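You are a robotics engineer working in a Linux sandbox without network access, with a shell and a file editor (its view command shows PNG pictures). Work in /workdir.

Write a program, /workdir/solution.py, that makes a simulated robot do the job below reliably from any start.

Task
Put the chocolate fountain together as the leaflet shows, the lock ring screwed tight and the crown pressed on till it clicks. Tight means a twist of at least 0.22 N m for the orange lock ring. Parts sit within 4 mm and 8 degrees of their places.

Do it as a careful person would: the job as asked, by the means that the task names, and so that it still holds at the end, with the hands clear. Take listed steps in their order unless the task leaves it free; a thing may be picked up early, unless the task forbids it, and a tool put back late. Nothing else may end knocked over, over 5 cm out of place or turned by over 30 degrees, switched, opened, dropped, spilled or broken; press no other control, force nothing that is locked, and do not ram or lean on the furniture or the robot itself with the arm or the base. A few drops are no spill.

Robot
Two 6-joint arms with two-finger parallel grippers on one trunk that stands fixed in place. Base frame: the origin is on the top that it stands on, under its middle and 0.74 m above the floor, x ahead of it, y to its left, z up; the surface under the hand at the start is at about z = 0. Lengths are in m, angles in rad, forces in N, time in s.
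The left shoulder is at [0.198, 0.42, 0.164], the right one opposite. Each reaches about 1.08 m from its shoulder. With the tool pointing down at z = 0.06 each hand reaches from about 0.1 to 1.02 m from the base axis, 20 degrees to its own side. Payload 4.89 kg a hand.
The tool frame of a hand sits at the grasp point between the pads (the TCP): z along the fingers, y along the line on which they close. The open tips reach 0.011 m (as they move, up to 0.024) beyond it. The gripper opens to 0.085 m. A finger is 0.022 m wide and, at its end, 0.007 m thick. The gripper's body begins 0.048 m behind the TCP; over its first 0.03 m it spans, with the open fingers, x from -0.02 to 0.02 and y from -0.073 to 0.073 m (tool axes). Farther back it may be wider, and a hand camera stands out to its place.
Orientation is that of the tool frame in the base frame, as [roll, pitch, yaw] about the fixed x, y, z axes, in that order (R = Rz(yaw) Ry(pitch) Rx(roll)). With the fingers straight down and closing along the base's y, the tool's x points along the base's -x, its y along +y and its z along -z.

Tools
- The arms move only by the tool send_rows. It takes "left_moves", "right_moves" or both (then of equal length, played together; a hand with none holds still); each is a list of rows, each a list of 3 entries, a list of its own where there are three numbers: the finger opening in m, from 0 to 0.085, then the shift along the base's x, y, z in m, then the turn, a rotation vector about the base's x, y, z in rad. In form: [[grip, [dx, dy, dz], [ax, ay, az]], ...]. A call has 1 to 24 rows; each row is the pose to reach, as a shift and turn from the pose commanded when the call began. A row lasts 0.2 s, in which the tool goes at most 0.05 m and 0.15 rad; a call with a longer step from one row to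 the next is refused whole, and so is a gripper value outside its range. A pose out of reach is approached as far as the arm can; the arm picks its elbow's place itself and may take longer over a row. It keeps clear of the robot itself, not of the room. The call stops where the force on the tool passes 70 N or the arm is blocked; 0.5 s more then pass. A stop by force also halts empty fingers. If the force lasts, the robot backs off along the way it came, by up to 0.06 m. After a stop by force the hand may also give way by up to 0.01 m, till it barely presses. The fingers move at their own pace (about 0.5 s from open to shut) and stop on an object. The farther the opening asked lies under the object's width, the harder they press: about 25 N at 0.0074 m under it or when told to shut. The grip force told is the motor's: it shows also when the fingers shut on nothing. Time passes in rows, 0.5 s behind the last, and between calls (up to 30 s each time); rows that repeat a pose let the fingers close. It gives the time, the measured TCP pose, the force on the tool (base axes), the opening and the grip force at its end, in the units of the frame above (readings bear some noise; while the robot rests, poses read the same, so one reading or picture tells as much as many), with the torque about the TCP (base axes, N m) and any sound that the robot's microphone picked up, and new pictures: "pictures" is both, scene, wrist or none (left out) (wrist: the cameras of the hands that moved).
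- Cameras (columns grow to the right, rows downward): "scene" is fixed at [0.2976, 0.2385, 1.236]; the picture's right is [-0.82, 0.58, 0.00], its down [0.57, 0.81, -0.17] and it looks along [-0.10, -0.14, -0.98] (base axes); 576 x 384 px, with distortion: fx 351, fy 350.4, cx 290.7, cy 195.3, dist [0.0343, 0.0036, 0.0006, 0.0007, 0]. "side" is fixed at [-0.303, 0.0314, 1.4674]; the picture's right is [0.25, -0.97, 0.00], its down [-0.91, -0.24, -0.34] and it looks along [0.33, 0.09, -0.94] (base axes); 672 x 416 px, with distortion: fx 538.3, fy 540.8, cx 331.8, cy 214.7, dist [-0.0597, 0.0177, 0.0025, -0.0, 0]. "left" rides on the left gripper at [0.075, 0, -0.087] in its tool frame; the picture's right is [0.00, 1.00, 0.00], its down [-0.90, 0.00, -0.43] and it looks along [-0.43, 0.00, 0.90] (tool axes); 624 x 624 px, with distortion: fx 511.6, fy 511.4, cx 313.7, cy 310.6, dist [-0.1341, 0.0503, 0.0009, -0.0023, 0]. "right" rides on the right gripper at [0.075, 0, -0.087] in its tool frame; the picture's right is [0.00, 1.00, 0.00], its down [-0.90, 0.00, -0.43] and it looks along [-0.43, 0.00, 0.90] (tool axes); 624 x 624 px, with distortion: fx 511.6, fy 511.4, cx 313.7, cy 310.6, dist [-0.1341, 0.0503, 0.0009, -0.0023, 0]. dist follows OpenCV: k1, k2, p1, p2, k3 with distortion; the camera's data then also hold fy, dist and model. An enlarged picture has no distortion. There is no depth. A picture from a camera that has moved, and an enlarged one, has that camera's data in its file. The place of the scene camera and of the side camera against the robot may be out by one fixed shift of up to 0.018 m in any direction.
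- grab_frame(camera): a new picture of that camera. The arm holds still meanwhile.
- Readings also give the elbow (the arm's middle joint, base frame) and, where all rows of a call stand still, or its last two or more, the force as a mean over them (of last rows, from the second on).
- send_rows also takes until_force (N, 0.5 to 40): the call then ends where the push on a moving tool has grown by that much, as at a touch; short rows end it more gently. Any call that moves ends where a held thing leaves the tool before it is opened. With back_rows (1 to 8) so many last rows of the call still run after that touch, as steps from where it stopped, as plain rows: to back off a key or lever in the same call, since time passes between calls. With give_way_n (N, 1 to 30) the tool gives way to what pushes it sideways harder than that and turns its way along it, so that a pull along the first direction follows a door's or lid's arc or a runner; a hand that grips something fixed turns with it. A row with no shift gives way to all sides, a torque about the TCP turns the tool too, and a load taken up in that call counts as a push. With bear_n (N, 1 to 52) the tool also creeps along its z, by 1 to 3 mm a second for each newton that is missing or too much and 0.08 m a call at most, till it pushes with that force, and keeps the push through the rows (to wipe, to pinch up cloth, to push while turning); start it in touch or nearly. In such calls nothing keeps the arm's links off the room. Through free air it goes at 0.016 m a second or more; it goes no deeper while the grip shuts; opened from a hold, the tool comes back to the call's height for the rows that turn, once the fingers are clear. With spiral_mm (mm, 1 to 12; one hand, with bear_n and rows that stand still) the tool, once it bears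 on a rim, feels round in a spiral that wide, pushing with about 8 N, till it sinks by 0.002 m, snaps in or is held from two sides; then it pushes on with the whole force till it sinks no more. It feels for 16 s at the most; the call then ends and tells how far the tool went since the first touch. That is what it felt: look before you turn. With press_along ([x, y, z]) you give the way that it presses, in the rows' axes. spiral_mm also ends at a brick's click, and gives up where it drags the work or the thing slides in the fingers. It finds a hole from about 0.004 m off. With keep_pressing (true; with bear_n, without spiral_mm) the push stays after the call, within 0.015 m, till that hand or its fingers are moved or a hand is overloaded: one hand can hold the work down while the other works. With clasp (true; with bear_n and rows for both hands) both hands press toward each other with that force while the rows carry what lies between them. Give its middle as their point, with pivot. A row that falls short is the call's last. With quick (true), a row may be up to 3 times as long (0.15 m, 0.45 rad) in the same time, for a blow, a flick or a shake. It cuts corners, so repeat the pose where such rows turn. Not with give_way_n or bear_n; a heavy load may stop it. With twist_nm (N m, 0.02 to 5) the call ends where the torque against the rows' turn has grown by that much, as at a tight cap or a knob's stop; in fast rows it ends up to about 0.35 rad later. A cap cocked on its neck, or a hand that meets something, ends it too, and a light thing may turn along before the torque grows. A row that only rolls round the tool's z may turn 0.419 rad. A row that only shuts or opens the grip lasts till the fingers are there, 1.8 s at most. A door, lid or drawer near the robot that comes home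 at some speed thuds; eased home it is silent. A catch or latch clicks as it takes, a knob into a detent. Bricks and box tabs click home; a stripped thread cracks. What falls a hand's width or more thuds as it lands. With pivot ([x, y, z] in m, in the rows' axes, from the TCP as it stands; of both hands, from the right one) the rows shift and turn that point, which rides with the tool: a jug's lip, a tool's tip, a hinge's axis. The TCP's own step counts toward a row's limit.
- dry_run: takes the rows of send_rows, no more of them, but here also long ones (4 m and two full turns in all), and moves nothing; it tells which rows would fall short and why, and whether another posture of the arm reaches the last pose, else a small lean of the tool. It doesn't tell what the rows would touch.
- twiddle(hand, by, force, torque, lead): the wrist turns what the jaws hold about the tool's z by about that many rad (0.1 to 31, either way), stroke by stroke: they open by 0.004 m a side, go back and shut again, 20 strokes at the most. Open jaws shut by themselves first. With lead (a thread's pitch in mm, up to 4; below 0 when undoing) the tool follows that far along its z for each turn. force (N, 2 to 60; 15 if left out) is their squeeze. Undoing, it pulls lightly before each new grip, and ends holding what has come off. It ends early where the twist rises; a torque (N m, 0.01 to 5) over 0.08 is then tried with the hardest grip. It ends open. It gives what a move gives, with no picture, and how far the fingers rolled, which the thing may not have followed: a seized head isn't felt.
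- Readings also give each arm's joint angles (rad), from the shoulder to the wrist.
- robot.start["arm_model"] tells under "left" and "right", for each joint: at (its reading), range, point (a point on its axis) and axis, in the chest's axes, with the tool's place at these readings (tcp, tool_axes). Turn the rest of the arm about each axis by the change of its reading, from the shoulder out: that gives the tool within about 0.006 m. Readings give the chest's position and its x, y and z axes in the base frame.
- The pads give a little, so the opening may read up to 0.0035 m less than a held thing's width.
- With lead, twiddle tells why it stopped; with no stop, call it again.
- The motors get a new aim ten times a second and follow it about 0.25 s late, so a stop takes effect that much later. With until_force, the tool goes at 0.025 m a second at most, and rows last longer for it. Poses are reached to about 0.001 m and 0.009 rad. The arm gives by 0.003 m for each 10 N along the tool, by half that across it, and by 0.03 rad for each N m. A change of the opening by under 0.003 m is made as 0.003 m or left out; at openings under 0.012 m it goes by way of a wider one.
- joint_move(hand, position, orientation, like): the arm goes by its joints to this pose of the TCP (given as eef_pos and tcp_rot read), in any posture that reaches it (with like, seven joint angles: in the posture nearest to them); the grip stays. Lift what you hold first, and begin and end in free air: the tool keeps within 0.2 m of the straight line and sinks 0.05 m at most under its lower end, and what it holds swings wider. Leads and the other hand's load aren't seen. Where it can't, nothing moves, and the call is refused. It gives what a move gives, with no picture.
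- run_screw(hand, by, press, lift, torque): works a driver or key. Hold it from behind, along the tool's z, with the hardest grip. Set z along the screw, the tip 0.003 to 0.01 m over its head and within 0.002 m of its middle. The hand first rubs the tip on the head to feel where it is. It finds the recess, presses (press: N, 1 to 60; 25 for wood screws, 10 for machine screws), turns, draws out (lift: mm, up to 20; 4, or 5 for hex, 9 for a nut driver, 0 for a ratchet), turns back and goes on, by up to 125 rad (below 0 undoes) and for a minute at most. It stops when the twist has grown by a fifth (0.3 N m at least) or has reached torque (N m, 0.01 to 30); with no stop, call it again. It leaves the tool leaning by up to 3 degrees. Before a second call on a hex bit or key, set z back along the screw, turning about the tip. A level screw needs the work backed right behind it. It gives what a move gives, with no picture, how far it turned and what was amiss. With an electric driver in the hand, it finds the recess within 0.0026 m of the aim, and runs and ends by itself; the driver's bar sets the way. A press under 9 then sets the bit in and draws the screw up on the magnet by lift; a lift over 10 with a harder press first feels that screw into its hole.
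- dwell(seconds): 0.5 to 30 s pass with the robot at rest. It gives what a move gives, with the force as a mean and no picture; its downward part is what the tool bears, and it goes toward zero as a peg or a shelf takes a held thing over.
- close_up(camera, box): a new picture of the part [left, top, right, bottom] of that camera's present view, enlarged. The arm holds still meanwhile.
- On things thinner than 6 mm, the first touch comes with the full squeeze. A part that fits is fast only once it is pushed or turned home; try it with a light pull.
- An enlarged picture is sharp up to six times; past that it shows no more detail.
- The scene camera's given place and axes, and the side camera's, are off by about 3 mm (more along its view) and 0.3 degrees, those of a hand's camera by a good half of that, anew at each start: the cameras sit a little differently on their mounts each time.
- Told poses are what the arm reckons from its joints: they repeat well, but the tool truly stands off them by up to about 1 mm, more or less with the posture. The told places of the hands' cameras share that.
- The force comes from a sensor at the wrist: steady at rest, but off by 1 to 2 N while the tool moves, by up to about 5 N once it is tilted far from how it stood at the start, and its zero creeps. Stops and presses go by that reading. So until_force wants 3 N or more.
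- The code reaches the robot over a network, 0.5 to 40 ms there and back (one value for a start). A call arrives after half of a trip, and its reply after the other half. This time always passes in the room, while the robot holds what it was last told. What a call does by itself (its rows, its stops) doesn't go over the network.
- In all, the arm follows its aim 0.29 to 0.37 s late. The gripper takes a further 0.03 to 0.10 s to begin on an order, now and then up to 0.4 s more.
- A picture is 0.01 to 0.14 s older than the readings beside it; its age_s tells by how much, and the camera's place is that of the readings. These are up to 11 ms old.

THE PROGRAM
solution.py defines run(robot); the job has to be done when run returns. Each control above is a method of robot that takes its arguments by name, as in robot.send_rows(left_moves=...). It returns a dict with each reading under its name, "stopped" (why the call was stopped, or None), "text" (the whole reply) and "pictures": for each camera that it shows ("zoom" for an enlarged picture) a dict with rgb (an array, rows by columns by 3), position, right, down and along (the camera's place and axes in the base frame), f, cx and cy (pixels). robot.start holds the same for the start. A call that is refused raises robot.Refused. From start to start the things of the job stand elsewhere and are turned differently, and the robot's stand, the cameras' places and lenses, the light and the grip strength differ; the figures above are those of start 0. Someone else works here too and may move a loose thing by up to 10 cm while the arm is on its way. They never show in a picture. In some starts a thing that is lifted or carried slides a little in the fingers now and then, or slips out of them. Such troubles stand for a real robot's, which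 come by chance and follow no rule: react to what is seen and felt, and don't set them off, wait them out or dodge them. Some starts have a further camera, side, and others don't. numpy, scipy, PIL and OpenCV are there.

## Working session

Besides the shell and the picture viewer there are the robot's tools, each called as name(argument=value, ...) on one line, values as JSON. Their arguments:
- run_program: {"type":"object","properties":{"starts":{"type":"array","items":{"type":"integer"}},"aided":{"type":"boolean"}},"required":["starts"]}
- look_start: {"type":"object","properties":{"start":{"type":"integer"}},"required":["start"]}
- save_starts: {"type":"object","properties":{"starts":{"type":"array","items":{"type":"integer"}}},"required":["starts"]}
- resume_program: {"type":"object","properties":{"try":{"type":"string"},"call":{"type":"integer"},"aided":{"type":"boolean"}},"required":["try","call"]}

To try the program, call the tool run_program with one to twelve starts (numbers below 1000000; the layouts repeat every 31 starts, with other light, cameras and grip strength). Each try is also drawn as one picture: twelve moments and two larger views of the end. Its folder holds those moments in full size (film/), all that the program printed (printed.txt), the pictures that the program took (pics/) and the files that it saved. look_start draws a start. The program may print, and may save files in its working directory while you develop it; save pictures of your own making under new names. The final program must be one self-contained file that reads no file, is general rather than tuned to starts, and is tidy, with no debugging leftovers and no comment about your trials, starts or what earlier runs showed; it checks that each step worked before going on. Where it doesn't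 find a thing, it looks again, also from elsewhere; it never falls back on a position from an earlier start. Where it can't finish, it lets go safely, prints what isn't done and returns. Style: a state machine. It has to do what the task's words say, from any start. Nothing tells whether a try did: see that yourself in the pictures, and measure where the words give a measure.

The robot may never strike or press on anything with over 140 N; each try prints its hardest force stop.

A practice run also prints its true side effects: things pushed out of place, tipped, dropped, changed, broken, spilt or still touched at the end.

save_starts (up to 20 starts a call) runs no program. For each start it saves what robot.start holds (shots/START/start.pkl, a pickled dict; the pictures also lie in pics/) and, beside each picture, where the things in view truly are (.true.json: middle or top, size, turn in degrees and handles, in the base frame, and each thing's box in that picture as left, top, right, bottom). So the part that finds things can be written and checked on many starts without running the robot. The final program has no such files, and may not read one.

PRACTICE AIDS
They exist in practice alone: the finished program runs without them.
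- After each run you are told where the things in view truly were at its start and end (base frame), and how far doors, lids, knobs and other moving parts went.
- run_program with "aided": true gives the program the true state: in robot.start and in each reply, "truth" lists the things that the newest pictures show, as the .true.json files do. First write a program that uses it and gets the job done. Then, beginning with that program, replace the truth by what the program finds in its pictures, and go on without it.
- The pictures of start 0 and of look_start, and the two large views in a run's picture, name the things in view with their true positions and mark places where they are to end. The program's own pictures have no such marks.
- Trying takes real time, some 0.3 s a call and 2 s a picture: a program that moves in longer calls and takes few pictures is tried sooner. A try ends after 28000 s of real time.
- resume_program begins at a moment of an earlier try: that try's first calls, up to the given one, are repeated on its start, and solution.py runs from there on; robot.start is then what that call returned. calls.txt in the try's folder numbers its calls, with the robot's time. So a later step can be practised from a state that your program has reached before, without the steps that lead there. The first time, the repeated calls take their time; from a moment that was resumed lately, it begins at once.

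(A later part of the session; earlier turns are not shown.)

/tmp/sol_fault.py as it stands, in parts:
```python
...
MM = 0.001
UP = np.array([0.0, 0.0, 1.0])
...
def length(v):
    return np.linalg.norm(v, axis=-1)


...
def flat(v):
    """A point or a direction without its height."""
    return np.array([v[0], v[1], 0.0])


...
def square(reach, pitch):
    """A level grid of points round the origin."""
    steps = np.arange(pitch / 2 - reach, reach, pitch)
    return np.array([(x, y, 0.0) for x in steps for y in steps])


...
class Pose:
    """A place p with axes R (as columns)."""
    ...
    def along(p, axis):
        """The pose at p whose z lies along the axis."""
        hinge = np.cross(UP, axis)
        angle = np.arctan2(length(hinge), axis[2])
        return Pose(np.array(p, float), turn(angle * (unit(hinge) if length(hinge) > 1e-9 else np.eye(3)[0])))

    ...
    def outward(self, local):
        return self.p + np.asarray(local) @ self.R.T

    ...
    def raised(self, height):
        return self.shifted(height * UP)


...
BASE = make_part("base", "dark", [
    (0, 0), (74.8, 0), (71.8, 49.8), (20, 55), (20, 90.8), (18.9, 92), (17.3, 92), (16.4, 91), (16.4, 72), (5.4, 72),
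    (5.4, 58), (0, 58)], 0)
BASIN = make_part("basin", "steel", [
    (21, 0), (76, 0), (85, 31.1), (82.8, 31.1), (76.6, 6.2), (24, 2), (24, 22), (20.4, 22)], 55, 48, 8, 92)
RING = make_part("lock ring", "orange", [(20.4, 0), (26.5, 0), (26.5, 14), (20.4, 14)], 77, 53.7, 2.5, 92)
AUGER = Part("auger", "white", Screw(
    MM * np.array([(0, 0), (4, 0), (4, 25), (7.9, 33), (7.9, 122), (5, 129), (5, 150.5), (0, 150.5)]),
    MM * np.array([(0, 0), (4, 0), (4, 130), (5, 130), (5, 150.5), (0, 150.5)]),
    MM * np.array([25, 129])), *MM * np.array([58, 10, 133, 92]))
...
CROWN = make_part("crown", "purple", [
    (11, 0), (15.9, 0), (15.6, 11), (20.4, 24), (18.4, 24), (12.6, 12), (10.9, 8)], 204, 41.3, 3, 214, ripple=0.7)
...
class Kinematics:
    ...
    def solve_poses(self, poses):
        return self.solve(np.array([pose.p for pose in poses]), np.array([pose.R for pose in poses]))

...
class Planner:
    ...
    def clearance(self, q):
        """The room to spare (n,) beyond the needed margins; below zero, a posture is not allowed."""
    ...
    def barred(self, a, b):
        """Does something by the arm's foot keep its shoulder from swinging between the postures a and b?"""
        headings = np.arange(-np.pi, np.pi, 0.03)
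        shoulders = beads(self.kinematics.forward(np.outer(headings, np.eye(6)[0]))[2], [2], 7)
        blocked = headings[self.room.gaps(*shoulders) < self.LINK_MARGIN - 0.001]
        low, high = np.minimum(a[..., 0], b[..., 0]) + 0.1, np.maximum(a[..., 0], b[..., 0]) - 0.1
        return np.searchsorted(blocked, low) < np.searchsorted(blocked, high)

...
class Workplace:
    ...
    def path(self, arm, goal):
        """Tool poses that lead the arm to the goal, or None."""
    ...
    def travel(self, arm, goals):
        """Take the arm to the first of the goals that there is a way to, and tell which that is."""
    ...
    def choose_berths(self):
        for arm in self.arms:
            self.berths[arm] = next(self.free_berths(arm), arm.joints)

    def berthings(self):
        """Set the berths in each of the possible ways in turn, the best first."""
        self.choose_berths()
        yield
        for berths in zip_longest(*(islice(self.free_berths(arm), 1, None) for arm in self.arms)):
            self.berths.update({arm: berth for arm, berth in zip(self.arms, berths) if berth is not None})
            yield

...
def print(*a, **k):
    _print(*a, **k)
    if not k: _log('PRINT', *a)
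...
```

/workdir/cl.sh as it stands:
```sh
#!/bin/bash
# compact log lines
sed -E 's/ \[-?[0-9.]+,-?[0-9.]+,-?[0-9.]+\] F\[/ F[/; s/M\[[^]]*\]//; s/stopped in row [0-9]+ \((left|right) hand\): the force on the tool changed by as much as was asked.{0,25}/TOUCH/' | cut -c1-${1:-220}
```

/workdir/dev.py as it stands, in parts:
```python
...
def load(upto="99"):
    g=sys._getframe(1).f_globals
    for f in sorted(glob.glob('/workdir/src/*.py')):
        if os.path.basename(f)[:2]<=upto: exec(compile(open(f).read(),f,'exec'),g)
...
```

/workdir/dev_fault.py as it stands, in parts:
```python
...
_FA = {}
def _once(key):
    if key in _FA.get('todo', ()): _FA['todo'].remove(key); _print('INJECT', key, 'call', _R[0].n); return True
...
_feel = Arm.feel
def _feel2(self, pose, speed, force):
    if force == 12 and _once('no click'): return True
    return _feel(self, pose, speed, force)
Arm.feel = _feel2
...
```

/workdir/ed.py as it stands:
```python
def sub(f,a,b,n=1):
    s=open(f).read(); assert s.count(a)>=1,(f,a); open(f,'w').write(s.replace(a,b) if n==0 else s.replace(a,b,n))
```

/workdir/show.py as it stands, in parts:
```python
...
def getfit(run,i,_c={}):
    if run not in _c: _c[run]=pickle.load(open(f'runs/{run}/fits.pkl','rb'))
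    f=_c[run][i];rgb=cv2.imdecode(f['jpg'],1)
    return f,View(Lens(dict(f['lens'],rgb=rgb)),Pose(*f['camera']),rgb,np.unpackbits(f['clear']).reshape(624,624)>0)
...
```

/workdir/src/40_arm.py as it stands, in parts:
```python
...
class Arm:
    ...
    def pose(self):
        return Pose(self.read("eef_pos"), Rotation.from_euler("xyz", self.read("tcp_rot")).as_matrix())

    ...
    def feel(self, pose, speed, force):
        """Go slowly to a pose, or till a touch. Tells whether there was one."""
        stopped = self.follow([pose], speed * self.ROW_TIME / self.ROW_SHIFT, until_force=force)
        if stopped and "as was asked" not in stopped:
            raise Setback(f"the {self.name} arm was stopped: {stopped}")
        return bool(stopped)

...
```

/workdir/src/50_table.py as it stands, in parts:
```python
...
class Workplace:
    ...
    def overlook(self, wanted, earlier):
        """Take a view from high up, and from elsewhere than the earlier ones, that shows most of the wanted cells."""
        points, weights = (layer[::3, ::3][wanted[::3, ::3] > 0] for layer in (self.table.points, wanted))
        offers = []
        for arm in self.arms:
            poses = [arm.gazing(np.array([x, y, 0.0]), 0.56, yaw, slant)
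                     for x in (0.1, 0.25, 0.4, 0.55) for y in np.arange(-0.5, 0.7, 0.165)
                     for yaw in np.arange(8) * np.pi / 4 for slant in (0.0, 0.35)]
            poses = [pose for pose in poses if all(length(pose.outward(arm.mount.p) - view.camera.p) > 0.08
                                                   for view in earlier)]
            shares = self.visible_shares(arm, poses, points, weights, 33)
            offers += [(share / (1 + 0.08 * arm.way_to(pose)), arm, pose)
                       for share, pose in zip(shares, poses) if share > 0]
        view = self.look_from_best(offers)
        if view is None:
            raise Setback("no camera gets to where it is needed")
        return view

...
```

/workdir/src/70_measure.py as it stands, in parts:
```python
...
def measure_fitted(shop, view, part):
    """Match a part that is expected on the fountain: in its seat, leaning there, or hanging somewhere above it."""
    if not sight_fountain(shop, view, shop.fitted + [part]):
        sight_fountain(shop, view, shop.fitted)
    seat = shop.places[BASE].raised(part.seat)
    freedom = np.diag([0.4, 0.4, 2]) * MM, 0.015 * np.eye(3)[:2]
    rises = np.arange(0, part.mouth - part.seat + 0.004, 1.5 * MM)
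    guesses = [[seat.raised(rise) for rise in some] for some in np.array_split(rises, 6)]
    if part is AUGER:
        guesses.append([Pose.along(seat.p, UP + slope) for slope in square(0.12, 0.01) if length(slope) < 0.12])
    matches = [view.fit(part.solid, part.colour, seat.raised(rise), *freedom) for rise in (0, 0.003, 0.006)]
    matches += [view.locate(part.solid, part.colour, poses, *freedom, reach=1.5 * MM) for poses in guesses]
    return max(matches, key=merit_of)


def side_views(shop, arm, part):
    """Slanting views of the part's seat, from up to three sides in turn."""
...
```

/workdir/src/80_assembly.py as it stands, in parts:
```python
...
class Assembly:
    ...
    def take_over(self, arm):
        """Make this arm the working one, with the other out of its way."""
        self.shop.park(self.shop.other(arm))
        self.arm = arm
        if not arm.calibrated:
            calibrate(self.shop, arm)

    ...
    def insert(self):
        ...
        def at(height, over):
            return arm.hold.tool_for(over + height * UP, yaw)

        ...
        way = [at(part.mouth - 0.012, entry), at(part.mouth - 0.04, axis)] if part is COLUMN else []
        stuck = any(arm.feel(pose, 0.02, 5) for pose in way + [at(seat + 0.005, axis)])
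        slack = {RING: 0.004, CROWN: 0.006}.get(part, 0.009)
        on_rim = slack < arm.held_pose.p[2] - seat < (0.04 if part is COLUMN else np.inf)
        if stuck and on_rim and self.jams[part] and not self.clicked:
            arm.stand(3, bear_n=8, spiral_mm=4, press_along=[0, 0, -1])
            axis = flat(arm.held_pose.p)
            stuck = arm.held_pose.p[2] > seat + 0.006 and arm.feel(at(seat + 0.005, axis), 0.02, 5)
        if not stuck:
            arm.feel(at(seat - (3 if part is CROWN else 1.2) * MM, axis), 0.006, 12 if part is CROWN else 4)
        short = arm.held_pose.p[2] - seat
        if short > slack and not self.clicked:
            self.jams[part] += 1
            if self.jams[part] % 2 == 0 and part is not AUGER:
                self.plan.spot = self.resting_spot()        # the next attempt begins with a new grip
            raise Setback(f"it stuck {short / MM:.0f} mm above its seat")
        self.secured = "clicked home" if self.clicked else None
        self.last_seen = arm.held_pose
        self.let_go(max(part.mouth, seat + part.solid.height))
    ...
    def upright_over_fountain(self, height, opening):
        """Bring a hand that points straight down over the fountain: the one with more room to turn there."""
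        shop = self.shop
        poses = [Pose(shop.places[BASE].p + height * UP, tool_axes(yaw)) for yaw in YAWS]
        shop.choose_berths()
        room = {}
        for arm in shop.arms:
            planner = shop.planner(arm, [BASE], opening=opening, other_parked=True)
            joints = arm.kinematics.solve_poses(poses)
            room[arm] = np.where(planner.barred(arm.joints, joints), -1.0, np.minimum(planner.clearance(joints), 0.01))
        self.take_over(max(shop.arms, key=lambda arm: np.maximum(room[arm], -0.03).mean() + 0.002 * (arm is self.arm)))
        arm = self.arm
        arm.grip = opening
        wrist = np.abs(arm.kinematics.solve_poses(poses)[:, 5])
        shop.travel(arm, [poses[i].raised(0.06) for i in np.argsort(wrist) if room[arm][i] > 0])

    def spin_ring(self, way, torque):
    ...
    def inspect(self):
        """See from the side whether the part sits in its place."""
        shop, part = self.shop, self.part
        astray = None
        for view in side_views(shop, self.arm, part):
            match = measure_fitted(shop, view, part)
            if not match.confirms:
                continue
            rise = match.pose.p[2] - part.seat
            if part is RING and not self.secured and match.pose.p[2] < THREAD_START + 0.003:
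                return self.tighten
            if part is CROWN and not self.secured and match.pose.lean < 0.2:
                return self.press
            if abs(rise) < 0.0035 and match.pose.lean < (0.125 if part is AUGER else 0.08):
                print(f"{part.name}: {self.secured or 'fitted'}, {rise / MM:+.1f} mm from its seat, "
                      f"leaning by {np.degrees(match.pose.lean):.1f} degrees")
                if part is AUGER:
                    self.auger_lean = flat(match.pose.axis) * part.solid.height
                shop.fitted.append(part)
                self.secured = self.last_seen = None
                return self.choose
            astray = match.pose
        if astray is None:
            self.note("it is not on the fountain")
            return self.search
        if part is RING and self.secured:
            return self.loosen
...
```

```bash
cd /workdir; sed -n 253,293p runs/042_start628/log.txt | ./cl.sh 210; cat t_hold.py; cat show.py; cat src/15_vision.py | sed -n 60,281p
```

```text
== inspect auger t=472.2 call=153 cpu=77 
  154 t=475.5  l13 [48,[-39.5,356.7,75.6]]  -> [461.3,269.5,297.6] F[0.2,-2.4,-0.3]  w0.0472 g0.0  
  155 t=476.4  l1 [48,[0.0,0.0,0.0]] {'pictures': 'wrist'} -> [461.5,269.5,297.6] F[0.5,-2.2,0.2]  w0.0472 g0.1  
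   fit#42 match_fountain fountain e=0.68 c=0.67 d=0.31 p=[407.1 214.7   0.1] moved=[-0.4  0.4  0.1] lean=0.0 true_err [0.1 0.7 0.1] tilt 0
   fit#43 measure_fitted auger e=0.77 c=-0.02 d=0.92 p=[406.8 214.4  57.4] moved=[-0.6  0.  -0.6] lean=7.9 true_err [-1.1 -0.8 -3. ] tilt 9
  156 t=482.1  l15 [48,[-109.9,-1.0,-0.6]]  -> [351.6,269.2,296.6] F[-0.5,-1.6,0.0]  w0.0472 g0.0  
  157 t=482.9  l1 [48,[0.0,0.0,0.0]] {'pictures': 'wrist'} -> [351.7,269.2,296.7] F[-0.6,-1.4,-0.2]  w0.0472 g0.1  
   fit#44 match_fountain fountain e=0.73 c=0.56 d=0.28 p=[406.9 214.5   0.2] moved=[-0.2 -0.2  0.2] lean=0.0 true_err [-0.1  0.5  0.2] tilt 0
   fit#45 measure_fitted auger e=0.33 c=0.17 d=0.94 p=[406.7 214.4  57.2] moved=[-0.4 -0.3 -0.8] lean=4.2 true_err [ 1.1 -9.2 -2.8] tilt 9
  158 t=489.2  l18 [48,[1.6,-110.7,0.3]]  -> [353.1,158.2,297.7] F[-1.1,-0.2,0.6]  w0.0472 g0.0  
  159 t=490.0  l1 [48,[0.0,0.0,0.0]] {'pictures': 'wrist'} -> [353.3,158.3,297.4] F[-1.0,-0.2,0.6]  w0.0472 g0.1  
   fit#46 match_fountain fountain e=0.68 c=0.54 d=0.29 p=[407.3 213.8   0.1] moved=[ 0.3 -0.6  0.1] lean=0.0 true_err [ 0.3 -0.2  0.1] tilt 0
   fit#47 measure_fitted auger e=0.43 c=0.38 d=1.03 p=[407.  213.8  58.8] moved=[ 0.1 -0.7  0.8] lean=5.2 true_err [-10.4 -13.6  -1.3] tilt 9
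PRINT auger: it does not sit in its place
== recover auger t=490.0 call=159 cpu=83 
  160 t=492.9  l2 [48,[0.0,0.0,0.0]]  -> [353.3,158.2,297.4] F[-0.9,-0.5,0.6]  w0.0472 g0.1  
  161 t=494.9  l7 [48,[0.0,0.0,85.0]]  -> [353.3,158.2,382.3] F[-0.9,-0.4,0.3]  w0.0472 g0.0  
== choose auger t=494.9 call=161 cpu=83 
== approach auger t=494.9 call=161 cpu=84 left tilt 9 gap 0.012 at [0.412 0.232 0.215] spot None
  162 t=499.1  l11 [34,[59.1,73.3,-82.1]]  -> [412.1,231.2,299.8] F[-0.6,-1.6,1.1]  w0.0344 g0.0  
  163 t=499.9  l1 [34,[0.0,0.0,0.0]] {'pictures': 'wrist'} -> [412.4,231.4,300.3] F[-0.4,-1.3,0.9]  w0.0344 g0.2  
   fit#48 match_fountain fountain e=0.79 c=0.81 d=0.25 p=[407.2 214.2   0.2] moved=[-0.1  0.4  0.2] lean=0.0 true_err [0.2 0.2 0.2] tilt 0
   fit#49 measure_fitted auger e=0.49 c=0.32 d=1.66 p=[406.8 214.   67.9] moved=[-0.5  0.2  9.9] lean=0.4 true_err [ -4.  -10.6   8.1] tilt 9
PRINT auger: it is not where it was
== recover auger t=499.9 call=163 cpu=86 
  164 t=502.6  l2 [34,[0.0,0.0,0.0]]  -> [412.5,231.4,300.3] F[-0.3,-1.4,1.2]  w0.0344 g0.0  
== inspect auger t=502.6 call=164 cpu=86 
  165 t=505.4  l10 [34,[-72.1,-57.1,-3.2]]  -> [340.5,174.2,297.2] F[-1.0,-0.9,0.1]  w0.0344 g0.1  
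  166 t=506.2  l1 [34,[0.0,0.0,0.0]] {'pictures': 'wrist'} -> [340.7,174.2,297.2] F[-0.6,-0.9,0.0]  w0.0344 g0.0  
   fit#50 match_fountain fountain e=0.68 c=0.54 d=0.29 p=[407.2 213.9   0. ] moved=[ 0.  -0.4  0. ] lean=0.0 true_err [ 0.2 -0.1  0. ] tilt 0
   fit#51 measure_fitted auger e=0.36 c=0.26 d=0.94 p=[407.  213.5  56.9] moved=[-0.2 -0.7 -1.1] lean=5.0 true_err [-6.6 -5.4 -3.1] tilt 9
  167 t=511.3  l15 [34,[106.4,-26.7,-0.1]]  -> [446.6,147.7,296.5] F[0.2,-0.7,0.0]  w0.0344 g0.0  
  168 t=512.2  l1 [34,[0.0,0.0,0.0]] {'pictures': 'wrist'} -> [446.6,147.7,296.4] F[0.1,-0.4,0.0]  w0.0344 g0.0  
   fit#52 match_fountain fountain e=0.73 c=0.81 d=0.30 p=[407.2 213.9   0. ] moved=[-0.  0.  0.] lean=0.0 true_err [ 0.2 -0.1  0. ] tilt 0
   fit#53 measure_fitted auger e=0.46 c=0.50 d=0.95 p=[406.8 213.5  58.4] moved=[-0.5 -0.4  0.4] lean=6.7 true_err [ 2.  -5.3 -1.9] tilt 9
  169 t=517.9  l17 [34,[-62.0,107.1,18.6]]  -> [384.7,254.2,315.3] F[0.1,-1.7,0.8]  w0.0344 g0.0  
  170 t=521.9  l17 [34,[-17.5,26.8,-18.2]]  -> [367.7,281.7,297.4] F[-0.4,-2.3,0.4]  w0.0344 g0.0  
  171 t=522.8  l1 [34,[0.0,0.0,0.0]] {'pictures': 'wrist'} -> [367.7,281.7,297.5] F[-0.4,-2.2,0.7]  w0.0344 g0.1  
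   fit#54 match_fountain fountain e=0.71 c=0.69 d=0.28 p=[406.9 214.6   0.1] moved=[-0.3  0.7  0.1] lean=0.0 true_err [-0.1  0.6  0.1] tilt 0
   fit#55 measure_fitted auger e=0.53 c=0.53 d=0.96 p=[406.3 214.1  57.8] moved=[-0.9  0.2 -0.2] lean=8.6 true_err [ 1.1 -1.2 -2.8] tilt 9
PRINT auger: it is not on the fountain
"""re-run measure_hold on logged pictures: t_hold.py name runs..."""
from show import *
load('70')
P={p.name:p for p in LEAFLET_ORDER}
name=sys.argv[1];part=P[name]
class A: pass
MOUNT=Pose(np.array([.075,0,-.087]),Rotation.from_matrix(np.array([[0,1,0],[-.9,0,-.43],[-.43,0,.9]]).T).as_matrix())
for r in sorted(sum((glob.glob(f'runs/{p}*') for p in sys.argv[2:]),[])):
    r=r[5:]
    if not os.path.exists(f'runs/{r}/fits.pkl'): continue
    F=pickle.load(open(f'runs/{r}/fits.pkl','rb'))
    for i in [i for i,f in enumerate(F) if f['who']=='measure_hold' and f['name']==name][:14]:
        f,v=getfit(r,i);a=A();a.hold=A();a.hold.part=part;a.held_pose=Pose(*f['first']);a.view=lambda c:v;a.unshaded=lambda:0
        a.pose=v.camera.carry(MOUNT.relate(Pose(np.zeros(3))))
        t=time.time();m=measure_hold(a)
        if not f['truth']: f['truth']=dict(tilt=None,centre=Pose(*f['pose']).outward(part.solid.height/2*UP))
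        print(r,i,f['truth']['tilt'],f"e={m.edges:.2f} c={m.colour:.2f} d={m.doubt*1000:.1f} {((m.pose.outward(part.solid.height/2*UP)-f['truth']['centre'])*1000).round(1)} lean {np.degrees(m.pose.lean):.1f} {time.time()-t:.1f}s")
"""show.py run:idx ... -> m.png overlays of logged fits"""
from dev import *;load('60')
def getfit(run,i,_c={}):
    if run not in _c: _c[run]=pickle.load(open(f'runs/{run}/fits.pkl','rb'))
    f=_c[run][i];rgb=cv2.imdecode(f['jpg'],1)
    return f,View(Lens(dict(f['lens'],rgb=rgb)),Pose(*f['camera']),rgb,np.unpackbits(f['clear']).reshape(624,624)>0)
def draw(v,solid,pose,size=420,crop=True,label=''):
    im=v.rgb.copy();im[~v.clear]=im[~v.clear]*[.7,.7,1.]
    px=v.project(v._outline(solid,pose,4)[0]);ok=px[(px>0).all(1)&(px<624).all(1)]
    if crop and len(ok):
        c=(ok.max(0)+ok.min(0))/2;r=int(min(312,np.ptp(ok,axis=0).max()/2+25));x0,y0=np.clip(c-r,0,624-2*r).astype(int)
    else: r=312;x0=y0=0
    k=size/(2*r);im=cv2.resize(im[y0:y0+2*r,x0:x0+2*r],(size,size),interpolation=cv2.INTER_CUBIC)
    for p in (px-[x0,y0]+.5)*k-.5:
        if 0<=p[0]<size-1 and 0<=p[1]<size-1: im[int(p[1]+.5),int(p[0]+.5):int(p[0]+2.5)]=(255,0,0)
    cv2.putText(im,label,(3,14),0,.45,(255,255,0));return im
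def sheet(ims,n=3):
    while len(ims)%n and len(ims)>n: ims.append(0*ims[0])
    cv2.imwrite('m.png',np.vstack([np.hstack(ims[i:i+n]) for i in range(0,len(ims),n)])[...,::-1])
if __name__=='__main__':
    ims=[]
    for a in sys.argv[1:]:
        run,i=a.split(':');f,v=getfit(run,int(i.rstrip('f')));ims.append(draw(v,Solid(f['profiles']),Pose(*f['pose']),crop=i[-1]!='f',label=a))
    sheet(ims)
class Match:
    """Where a solid was seen, and which share of its edges and of its faces looked as they should."""
    pose: Pose
    edges: float = 0.0
    colour: float = 0.0
    doubt: float = np.inf       # how far its place may be off
    shown: float = 0.0          # the share of its outline that was in view

    @property
    def merit(self):
        return self.edges + 0.5 * self.colour

    @property
    def confirms(self):
        """Is it good enough for a thing that was expected about there?"""
        return self.merit > FOUND or self.edges > 0.6

    def unless(self, other, lead):
        """This match, unless the edges of the other one are better by more than the lead."""
        return other if other.edges > self.edges + lead else self


def merit_of(match):
    return match.merit


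class View:
    """A picture, the pose of its camera, and the mask of those pixels that the robot does not hide."""

    WAYS = 8
    EDGE = 0.03

    def __init__(self, lens, camera, rgb, clear):
        self.lens, self.camera, self.rgb, self.clear = lens, camera, rgb, clear
        self.colours = colour_masks(rgb)
        self.light = cv2.GaussianBlur(np.log(rgb.astype(np.float32) + 20), (0, 0), 0.8)

    def project(self, points):
        return self.lens.project(self.camera.inward(points))

    def pixel_size(self, point):
        return length(point - self.camera.p) / self.lens.focal[0]

    @cached_property
    def reduced(self):
        """The same view with a third of the pixels each way."""
        rgb, hidden = (cv2.resize(image, None, fx=1 / 3, fy=1 / 3, interpolation=cv2.INTER_AREA)
                       for image in (self.rgb, 255 * (~self.clear).astype(np.uint8)))
        (f, fy), (cx, cy) = self.lens.focal / 3, (self.lens.centre - 1) / 3
        lens = Lens({"rgb": rgb, "f": f, "fy": fy, "cx": cx, "cy": cy, "dist": self.lens.distortion})
        return View(lens, self.camera, rgb, hidden == 0)

    @cached_property
    def edge_maps(self):
        """For each way that an edge may face: near 1 close to such an edge, near 0 on plain or busy ground."""
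        by_column, by_row = (cv2.Sobel(self.light, cv2.CV_32F, *order, scale=1 / 8) for order in ((1, 0), (0, 1)))
        angles = np.pi * np.arange(self.WAYS, dtype=np.float32) / self.WAYS
        slopes = np.array([length(by_column * np.cos(a) + by_row * np.sin(a)) for a in angles])
        edges = np.clip((slopes - 1.6 * np.roll(slopes, self.WAYS // 2, axis=0) - 0.01) / (1.5 * self.EDGE), 0, 1)
        spread = np.array([cv2.dilate(edge, np.ones((3, 3))) for edge in edges])
        return (spread - 0.6 * np.roll(spread, self.WAYS // 2, axis=0)) * self.clear

    def _outline(self, solid, pose, spacing):
        """Edge points, some pixels apart, and the ways across them in the picture."""
        count = np.clip(0.126 / (spacing * self.pixel_size(pose.p)), 16, 480 / spacing)
        points, tangents = solid.outline(pose.inward(self.camera.p), count)
        points = pose.outward(points)
        along = unit(self.project(points + 0.2 * MM * tangents @ pose.R.T) - self.project(points))
        return points, along[:, ::-1] * [-1, 1]

    def search(self, solid, colour, pose, shifts):
        """The best match of the solid at this pose, moved by one of the shifts."""
        points, across = self._outline(solid, pose, 10)
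        ways = np.round(np.arctan2(across[:, 1], across[:, 0]) * self.WAYS / np.pi).astype(int) % self.WAYS
        pixels = self.project(points + shifts[:, None])
        rows, columns = nearest(pixels, self.clear.shape)
        edges = self._share(self.edge_maps[ways, rows, columns], self.clear[rows, columns])
        best = np.argsort(-edges)[:12]
        colours = self._colour_contrast(solid, colour, pose, points, shifts[best])
        choice = np.argmax(edges[best] + 0.5 * colours)
        return Match(pose.shifted(shifts[best[choice]]), edges[best[choice]], colours[choice])

    @staticmethod
    def _share(good, shown):
        """The good share of what shows. It counts for less where little shows."""
        return (good * shown).sum(axis=-1) / np.maximum(shown.sum(axis=-1), 0.35 * shown.shape[-1] + 1)

    def _colour_contrast(self, solid, colour, pose, outline, shifts):
        """The share of the solid's faces that has the colour, less the share of its surroundings that has it."""
        faces = self.project(pose.outward(solid.surface(pose.inward(self.camera.p))) + shifts[:, None])
        hull = cv2.convexHull(self.project(outline).astype(np.float32))[:, 0]
        hull = np.vstack([hull, hull[:1]])
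        gone = np.r_[0, np.cumsum(length(np.diff(hull, axis=0)))]
        rim = np.column_stack([np.interp(np.arange(40) * gone[-1] / 40, gone, side) for side in hull.T])
        rim += 6 * unit(np.roll(rim, -1, axis=0) - np.roll(rim, 1, axis=0))[:, ::-1] * [1, -1]
        around = rim + (self.project(pose.p + shifts) - self.project(pose.p))[:, None]
        inside, outside = (self._share(pick(self.colours[colour], pixels), pick(self.clear, pixels))
                           for pixels in (faces, around))
        return inside - outside

    def _edge_offsets(self, pixels, across, reach):
        """How far the nearest clear edge lies from each pixel, and how clear it is (0 to 1)."""
        steps = np.arange(-reach - 1, reach + 1.1, 0.5)
        lines = (pixels[:, None] + steps[:, None] * across[:, None]).astype(np.float32)
        light = cv2.remap(self.light, lines, None, cv2.INTER_LINEAR, borderMode=cv2.BORDER_REPLICATE)
        slope = length(light[:, 2:] - light[:, :-2])
        before, here, after = slope[:, :-2], slope[:, 1:-1], slope[:, 2:]
        merit = np.sqrt(here) * ((here >= before) & (here > after)) * np.exp(-(steps[2:-2] / reach) ** 2)
        best = np.arange(len(pixels)), merit.argmax(axis=1)
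        vertex = 0.25 * (after - before)[best] / np.maximum((2 * here - before - after)[best], 1e-6)
        strength = np.clip(here[best] / self.EDGE - 0.6, 0, 1) * (merit[best] > 0)
        return steps[2:-2][best[1]] + np.clip(vertex, -0.25, 0.25), strength

    def fit(self, solid, colour, pose, shifts, turns=(), pivot=0.0):
        """Lay the solid's outline on the picture's edges.

        The solid is free to move along the shifts, and to turn by the turns about the point of its axis at the
        height pivot. The length of each of these vectors tells how much is to be expected.
        """
        shifts, turns = np.reshape(shifts, (-1, 3)), np.reshape(turns, (-1, 3))
        gone = np.zeros(len(shifts) + len(turns))
        for reach in (5, 4, 3, 2, 2, 2):
            points, across = self._outline(solid, pose, 4)
            pixels = self.project(points)
            shown = pick(self.clear, pixels)
            if shown.sum() < 20:
                return Match(pose)
            offsets, strength = self._edge_offsets(pixels, across, reach)
            hinge = pose.outward(pivot * UP)
            motions = [shift + 0 * points for shift in shifts] + [np.cross(axis, points - hinge) for axis in turns]
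            effects = np.stack([dot(self.project(points + 0.01 * m) - pixels, across) * 100 for m in motions], axis=1)
            step = 0 * gone
            for _ in range(4):
                misses = offsets - effects @ step
                weights = 0.3 * shown * strength / (1 + (misses / (0.3 * reach)) ** 2)
                firmness = effects.T @ (weights[:, None] * effects) + np.eye(len(gone))
                step = np.linalg.solve(firmness, effects.T @ (weights * offsets) - gone)
            gone += step
            spin = turn(step[len(shifts):] @ turns)
            pose = Pose(hinge + spin @ (pose.p - hinge) + step[:len(shifts)] @ shifts, spin @ pose.R)
        spread = shifts.T @ np.linalg.inv(firmness)[:len(shifts), :len(shifts)] @ shifts
        edges = self._share(strength * (np.abs(misses) < 1), shown)
        contrast = self._colour_contrast(solid, colour, pose, points, np.zeros((1, 3)))[0]
        return Match(pose, edges, contrast, np.sqrt(np.trace(spread)), shown.mean())

    def scan(self, part, rest, cells):
        """Matches, the best first, of a part that rests on one of the table's cells as it does at the origin."""
        mark = rest.outward(0.8 * part.solid.height * UP)
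        reach = int(0.7 * min(part.solid.radius, 0.03) / self.pixel_size(cells.mean(axis=0) + mark)) + 5
        coloured = cv2.blur((self.colours[part.colour] & self.clear).astype(np.float32), (2 * reach + 1,) * 2) > 0.1
        cells = cells[pick(coloured & self.clear, self.project(cells + mark))]
        tiles = np.round(cells / 0.06)
        matches = []
        for tile in np.unique(tiles, axis=0):
            inside = cells[np.all(tiles == tile, axis=1)]
            middle = inside.mean(axis=0)
            shifts = (inside[:, None] - middle + square(0.005, 0.0025)).reshape(-1, 3)
            matches.append(self.search(part.solid, part.colour, rest.shifted(middle), shifts))
        return sorted(matches, key=merit_of, reverse=True)

    def scan_lying(self, part, cells):
        """Matches, the best first, of a slender part that lies on one of the table's cells."""
        solid, coloured = part.solid, self.colours[part.colour] & self.clear
        middles = cells + 0.8 * solid.radius * UP
        middles = middles[pick(coloured, self.project(middles))]
        streaks = []
        for heading in circle(72)[:36] if len(middles) else ():
            line = middles[:, None] + np.linspace(-0.42, 0.42, 7)[:, None] * solid.height * heading
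            on, left, right = (pick(coloured, self.project(line + side * np.cross(UP, heading))).mean(axis=1)
                               for side in (0, solid.radius + 0.008, -solid.radius - 0.008))
            merits = on - np.maximum(left, right)
            streaks.append((merits.max(), flat(middles[merits.argmax()]), heading))
        streaks.sort(key=lambda streak: -streak[0])
        matches = [self.search(solid, part.colour, solid.lying(way).shifted(middle), square(0.024, 0.002))
                   for merit, middle, heading in streaks[:8] if merit > 0.5 for way in (heading, -heading)]
        return sorted(matches, key=merit_of, reverse=True)

    def locate(self, solid, colour, poses, shifts, turns=(), pivot=0.0, reach=0.012):
        """Search round the poses along the first two of the shifts, then fit the best match.

        A coarse search can take one circle of the outline for the next, so a poor match is searched anew finely.
        """
        def best_in(view, poses, reach):
            steps = square(reach, 1.3 * view.pixel_size(poses[0].p))[:, :2] @ unit(np.array(shifts[:2]))
            found = max((view.search(solid, colour, pose, steps) for pose in poses), key=merit_of)
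            return view.fit(solid, colour, found.pose, shifts, turns, pivot)

        pixel = self.pixel_size(poses[0].p)
        coarse = self.reduced if pixel < 0.8 * MM else self
        fine = self if solid.ripple < 2 * pixel else coarse
        match = fine.fit(solid, colour, best_in(coarse, poses, reach).pose, shifts, turns, pivot)
        if match.edges < 0.65 and fine is not coarse and reach > 0.005:
            match = match.unless(best_in(fine, [match.pose], 0.007), 0.1)
        return match

    def locate_resting(self, part, pose):
        """A loose part that rests in about this pose. A slender one may lean in its hole, or be propped up."""
        solid, spot = part.solid, flat(part.solid.middle(pose))
        sliding, middle = np.diag([3, 3, 0.2]) * MM, solid.MIDDLE * solid.height

        def locate(poses, *freedom, **options):
            return self.locate(solid, part.colour, poses, *freedom, pivot=middle, **options)

        if pose.stands:
            plain = max((locate([Pose(spot + floor * UP)], sliding) for floor in part.floors), key=merit_of)
            if not solid.slender or plain.pose.p[2] < BLOCK_FLOOR / 2:
                return plain
            axes = [unit(UP + slope) for slope in square(0.105, 0.03) if length(slope) < 0.11]
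            poses = [Pose.along(spot + (BLOCK_FLOOR + middle) * UP - middle * axis, axis) for axis in axes]
            return plain.unless(locate(poses, sliding, 0.02 * np.eye(3)[:2]), 0.05)
        if not pose.lies:
            return locate([solid.upside_down.shifted(spot)], sliding)
        step = min(4 * MM / solid.height, 0.1)
        headings = [turn(angle * UP) @ unit(flat(pose.axis)) for angle in np.arange(-3, 4) * step]
        poses = [solid.lying(way).shifted(spot) for way in headings]
        unmoved = locate(poses[3:4], 0.7 * sliding, [0.5 * step * UP], reach=MM)
        plain = unmoved.unless(locate(poses, sliding, [step * UP]), 0.05)
        if not solid.slender:
            return plain
        poses = [solid.tipped(way, dip).shifted(spot) for way in headings[1::2] for dip in np.arange(-7, 8) * 0.06]
        askew = locate(poses, 3 * MM * np.eye(3), [step * UP, 0.04 * np.cross(UP, headings[3])])
        return plain.unless(askew, 0.12) if abs(askew.pose.lean - plain.pose.lean) > 0.05 else plain
```

```bash
cd /workdir; cp -r src snap/src12; python3 - <<'EOF'
from ed import sub
sub('src/70_measure.py','for slope in square(0.12, 0.01) if length(slope) < 0.12])','for slope in square(0.2, 0.01) if length(slope) < 0.2])')
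EOF
cat > t_auglean.py <<'EOF'
from show import *
load('70')
class Sh: pass
errs=[]
for r in sorted(sum((glob.glob(f'runs/{p}*') for p in sys.argv[1:]),[])):
    r=r[5:]
    if not os.path.exists(f'runs/{r}/fits.pkl'): continue
    F=pickle.load(open(f'runs/{r}/fits.pkl','rb'))
    for i in [i for i,f in enumerate(F) if f['who']=='measure_fitted' and f['name']=='auger'][:14]:
        f,v=getfit(r,i);s=Sh();s.places={BASE:Pose(flat(Pose(*F[i-1]['pose']).p))};s.fitted=[BASE,BASIN,RING]
        t=time.time();m=measure_fitted(s,v,AUGER)
        old=Pose(*f['pose'])
        tr=f['truth']
        c=lambda p:p.outward(AUGER.solid.height/2*UP)
        print(r,i,tr and tr['tilt'],f"e={m.edges:.2f} c={m.colour:.2f} conf={m.confirms} lean {np.degrees(m.pose.lean):.1f} (old {np.degrees(old.lean):.1f})", tr and ((c(m.pose)-tr['centre'])*1000).round(1), f"{time.time()-t:.1f}s")
EOF
python3 t_auglean.py 042_ 039_
```

```text
039_start11 34 6 e=0.69 c=0.33 conf=True lean 5.5 (old 5.6) [-0.3  0.  -0.8] 3.9s
039_start14 27 0 e=0.63 c=0.29 conf=True lean 0.2 (old 0.2) [ 1.1 -0.6 -1.2] 3.9s
039_start17 30 6 e=0.59 c=0.36 conf=False lean 5.5 (old 6.2) [ 0.2 -0.4  0.2] 3.8s
039_start2 27 6 e=0.65 c=0.64 conf=True lean 0.6 (old 0.6) [-5.9  3.7  7.5] 3.8s
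039_start2 29 6 e=0.67 c=0.07 conf=True lean 5.7 (old 5.7) [-0.6 -0.4 -1.6] 3.9s
039_start25 28 6 e=0.65 c=0.58 conf=True lean 5.1 (old 5.2) [ 0.3 -0.3  0.2] 4.0s
039_start28 28 0 e=0.62 c=0.40 conf=True lean 0.4 (old 0.4) [-1.   0.2 -0.8] 3.2s
039_start6 27 0 e=0.66 c=0.35 conf=True lean 0.1 (old 0.6) [-1.9  0.5 -1.3] 3.1s
039_start628 27 0 e=0.63 c=0.29 conf=True lean 0.3 (old 0.2) [-0.6  0.1 -0.4] 3.1s
039_start631 32 2 e=0.67 c=0.31 conf=True lean 0.5 (old 0.4) [-1.2 -0.4  1.5] 3.2s
039_start638 39 6 e=0.64 c=0.60 conf=True lean 5.8 (old 5.7) [ 0.3  0.3 -0.4] 3.1s
039_start640 28 0 e=0.64 c=0.61 conf=True lean 0.2 (old 0.2) [-0.  -0.7 -0.8] 3.1s
039_start641 27 3 e=0.75 c=0.55 conf=True lean 1.5 (old 1.4) [-1.6  2.3  2. ] 3.1s
042_start17 28 5 e=0.66 c=0.34 conf=True lean 1.6 (old 4.6) [-5.1  1.7  6.3] 3.1s
042_start17 41 0 e=0.62 c=0.24 conf=True lean 0.3 (old 0.3) [ 0.1  0.6 -0.6] 3.1s
042_start18 31 0 e=0.75 c=0.52 conf=True lean 1.1 (old 1.1) [-0.2 -0.2  0.4] 3.1s
042_start18 44 0 e=0.69 c=0.70 conf=True lean 0.3 (old 0.2) [ 0.5 -0.4 -1.3] 3.1s
042_start2 29 0 e=0.64 c=0.41 conf=True lean 0.3 (old 0.4) [-0.   0.1 -1.1] 3.2s
042_start2 42 0 e=0.63 c=0.36 conf=True lean 0.5 (old 0.4) [-0.2  0.  -1.6] 3.2s
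042_start25 30 6 e=0.56 c=0.64 conf=True lean 0.8 (old 1.2) [-6.2  2.   7.3] 3.2s
042_start25 32 6 e=0.68 c=0.60 conf=True lean 5.5 (old 5.5) [-0.6  0.3 -0.1] 3.1s
042_start25 39 0 e=0.73 c=0.58 conf=True lean 1.1 (old 1.1) [-0.3 -1.2  1.1] 3.2s
042_start25 46 0 e=0.68 c=0.63 conf=True lean 0.7 (old 0.9) [-0.3 -1.1  0.5] 3.1s
042_start29 37 0 e=0.60 c=0.65 conf=True lean 0.3 (old 0.3) [-0.1 -0.7 23.4] 3.1s
042_start29 39 0 e=0.72 c=0.64 conf=True lean 0.3 (old 0.8) [-0.7  0.3 -0.7] 3.1s
042_start29 46 0 e=0.71 c=0.54 conf=True lean 0.1 (old 0.1) [-0.  -0.4 -1.1] 3.1s
042_start29 53 0 e=0.68 c=0.32 conf=True lean 0.2 (old 0.2) [ 0.5 -1.2 -1.2] 3.1s
042_start628 27 6 e=0.61 c=0.31 conf=True lean 5.3 (old 5.3) [-0.7 -0.1  1.3] 3.1s
042_start628 29 6 e=0.68 c=0.32 conf=True lean 6.1 (old 6.1) [0.4 0.4 0.2] 3.1s
042_start628 36 0 e=0.67 c=0.05 conf=True lean 0.6 (old 0.6) [0.9 1.2 0.2] 3.1s
042_start628 43 9 e=0.78 c=-0.02 conf=True lean 8.1 (old 7.9) [-0.8 -0.5 -2.5] 3.1s
042_start628 45 9 e=0.68 c=0.44 conf=True lean 9.3 (old 4.2) [ 0.5 -0.2 -0.7] 3.1s
042_start628 47 9 e=0.41 c=0.32 conf=False lean 7.5 (old 5.2) [-12.7 -16.5  -5.6] 3.1s
042_start628 49 9 e=0.50 c=0.32 conf=False lean 0.4 (old 0.4) [ -3.9 -10.6   8.1] 2.9s
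042_start628 51 9 e=0.62 c=0.23 conf=True lean 10.4 (old 5.0) [ 1.6  0.9 -1.9] 3.1s
042_start628 53 9 e=0.56 c=0.53 conf=False lean 10.9 (old 6.7) [-1.1  2.4 -3.7] 3.1s
042_start628 55 9 e=0.78 c=0.60 conf=True lean 9.5 (old 8.6) [-0.   0.4  0.1] 3.1s
042_start8 27 6 e=0.47 c=0.28 conf=False lean 0.4 (old 1.5) [-6.9  0.4 23.7] 3.1s
042_start8 29 6 e=0.70 c=0.54 conf=True lean 5.5 (old 5.5) [0.3 0.8 0.1] 3.1s
```

```bash
cd /workdir; python3 - <<'EOF'
from ed import sub
sub('src/70_measure.py','''    if part is AUGER:
        guesses.append([Pose.along(seat.p, UP + slope) for slope in square(0.2, 0.01) if length(slope) < 0.2])
''','''    for least, most in ((0.0, 0.12), (0.12, 0.19)) if part is AUGER else ():
        guesses.append([Pose.along(seat.p, UP + slope) for slope in square(0.2, 0.01) if least <= length(slope) < most])
''')
sub('src/80_assembly.py','''        if not stuck:
            arm.feel(at(seat - (3 if part is CROWN else 1.2) * MM, axis), 0.006, 12 if part is CROWN else 4)
''','''        for depth, force in ((0.004, 12), (0.011, 20)) if part is CROWN else ((0.0012, 4),):
            if not stuck and not self.clicked:
                arm.feel(at(seat - depth, axis), 0.006, force)
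''')
sub('src/80_assembly.py','''        shop.choose_berths()
        room = {}
        for arm in shop.arms:
            planner = shop.planner(arm, [BASE], opening=opening, other_parked=True)
            joints = arm.kinematics.solve_poses(poses)
            room[arm] = np.where(planner.barred(arm.joints, joints), -1.0, np.minimum(planner.clearance(joints), 0.01))
        self.take_over(max(shop.arms, key=lambda arm: np.maximum(room[arm], -0.03).mean() + 0.002 * (arm is self.arm)))
        arm = self.arm
        arm.grip = opening
        wrist = np.abs(arm.kinematics.solve_poses(poses)[:, 5])
        shop.travel(arm, [poses[i].raised(0.06) for i in np.argsort(wrist) if room[arm][i] > 0])
''','''        offers = []
        for rank, _ in enumerate(shop.berthings()):
            for arm in shop.arms:
                planner = shop.planner(arm, [BASE], opening=opening, other_parked=True)
                joints = arm.kinematics.solve_poses(poses)
                room = np.where(planner.barred(arm.joints, joints), -1.0, planner.clearance(joints))
                merit = np.clip(room, -0.03, 0.01).mean() + 0.002 * (arm is self.arm) - 0.0005 * rank
                goals = [poses[i].raised(0.06) for i in np.argsort(np.abs(joints[:, 5])) if room[i] > 0]
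                offers.append((merit, arm, goals, dict(shop.berths)))
        _, arm, goals, shop.berths = max(offers, key=lambda offer: offer[0])
        self.take_over(arm)
        arm.grip = opening
        shop.travel(arm, goals)
''')
sub('src/80_assembly.py','''        astray = None
        for view in side_views(shop, self.arm, part):
''','''        self.take_over(self.arm)
        astray = None
        for view in side_views(shop, self.arm, part):
''')
sub('dev_fault.py',"""    if force == 12 and _once('no click'): return True
""","""    if force == 12 and 'no click' in _FA.get('todo', ()): return _feel(self, pose.raised(0.004), speed, 3)
    if force == 20 and _once('no click'): return True
    if force == 12 and _once('late click'): return _feel(self, pose.raised(0.002), speed, 3)
""")
EOF
python3 t_auglean.py 042_start17 042_start628; awk 'length>120' src/*.py
cat > /tmp/f.py <<'EOF'
def FAULTS(rng): return [['no click'], ['late click']][rng.integers(2)] if True else []
EOF
grep -n "shop.berths\|\.berths" src/*.py
```

```text
042_start17 28 5 e=0.66 c=0.34 conf=True lean 1.6 (old 4.6) [-5.1  1.7  6.3] 2.8s
042_start17 41 0 e=0.62 c=0.24 conf=True lean 0.3 (old 0.3) [ 0.1  0.6 -0.6] 2.8s
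042_start628 27 6 e=0.61 c=0.31 conf=True lean 5.3 (old 5.3) [-0.7 -0.1  1.3] 2.8s
042_start628 29 6 e=0.69 c=0.32 conf=True lean 6.4 (old 6.1) [0.3 1.  1. ] 3.2s
042_start628 36 0 e=0.67 c=0.05 conf=True lean 0.6 (old 0.6) [0.9 1.2 0.2] 4.0s
042_start628 43 9 e=0.78 c=-0.02 conf=True lean 7.9 (old 7.9) [-1.  -0.7 -2.9] 3.8s
042_start628 45 9 e=0.68 c=0.44 conf=True lean 9.3 (old 4.2) [ 0.5 -0.2 -0.7] 3.9s
042_start628 47 9 e=0.39 c=0.41 conf=False lean 6.5 (old 5.2) [-11.8 -14.3  -0.1] 4.1s
042_start628 49 9 e=0.50 c=0.32 conf=False lean 0.4 (old 0.4) [ -3.9 -10.6   8.1] 3.8s
042_start628 51 9 e=0.62 c=0.23 conf=True lean 10.4 (old 5.0) [ 1.6  0.9 -1.9] 4.0s
042_start628 53 9 e=0.55 c=0.53 conf=False lean 10.7 (old 6.7) [-0.9  2.1 -3.3] 4.0s
042_start628 55 9 e=0.78 c=0.60 conf=True lean 9.5 (old 8.6) [-0.   0.4  0.1] 3.9s
src/50_table.py:77:        self.berths = {}
src/50_table.py:127:        places, axes, links = other.kinematics.forward((self.berths[other] if other_parked else other.joints)[None])
src/50_table.py:171:            self.berths[arm] = next(self.free_berths(arm), arm.joints)
src/50_table.py:178:            self.berths.update({arm: berth for arm, berth in zip(self.arms, berths) if berth is not None})
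src/50_table.py:182:        if np.abs(self.berths[arm] - arm.joints).max() > 0.05:
src/50_table.py:183:            places, axes, _ = arm.kinematics.forward(self.berths[arm][None])
src/60_grips.py:183:                traps = self.shop.foreseen(self.part, done=True).planner(arm).barred(after, self.shop.berths[arm])
src/80_assembly.py:257:                offers.append((merit, arm, goals, dict(shop.berths)))
src/80_assembly.py:258:        _, arm, goals, shop.berths = max(offers, key=lambda offer: offer[0])
```

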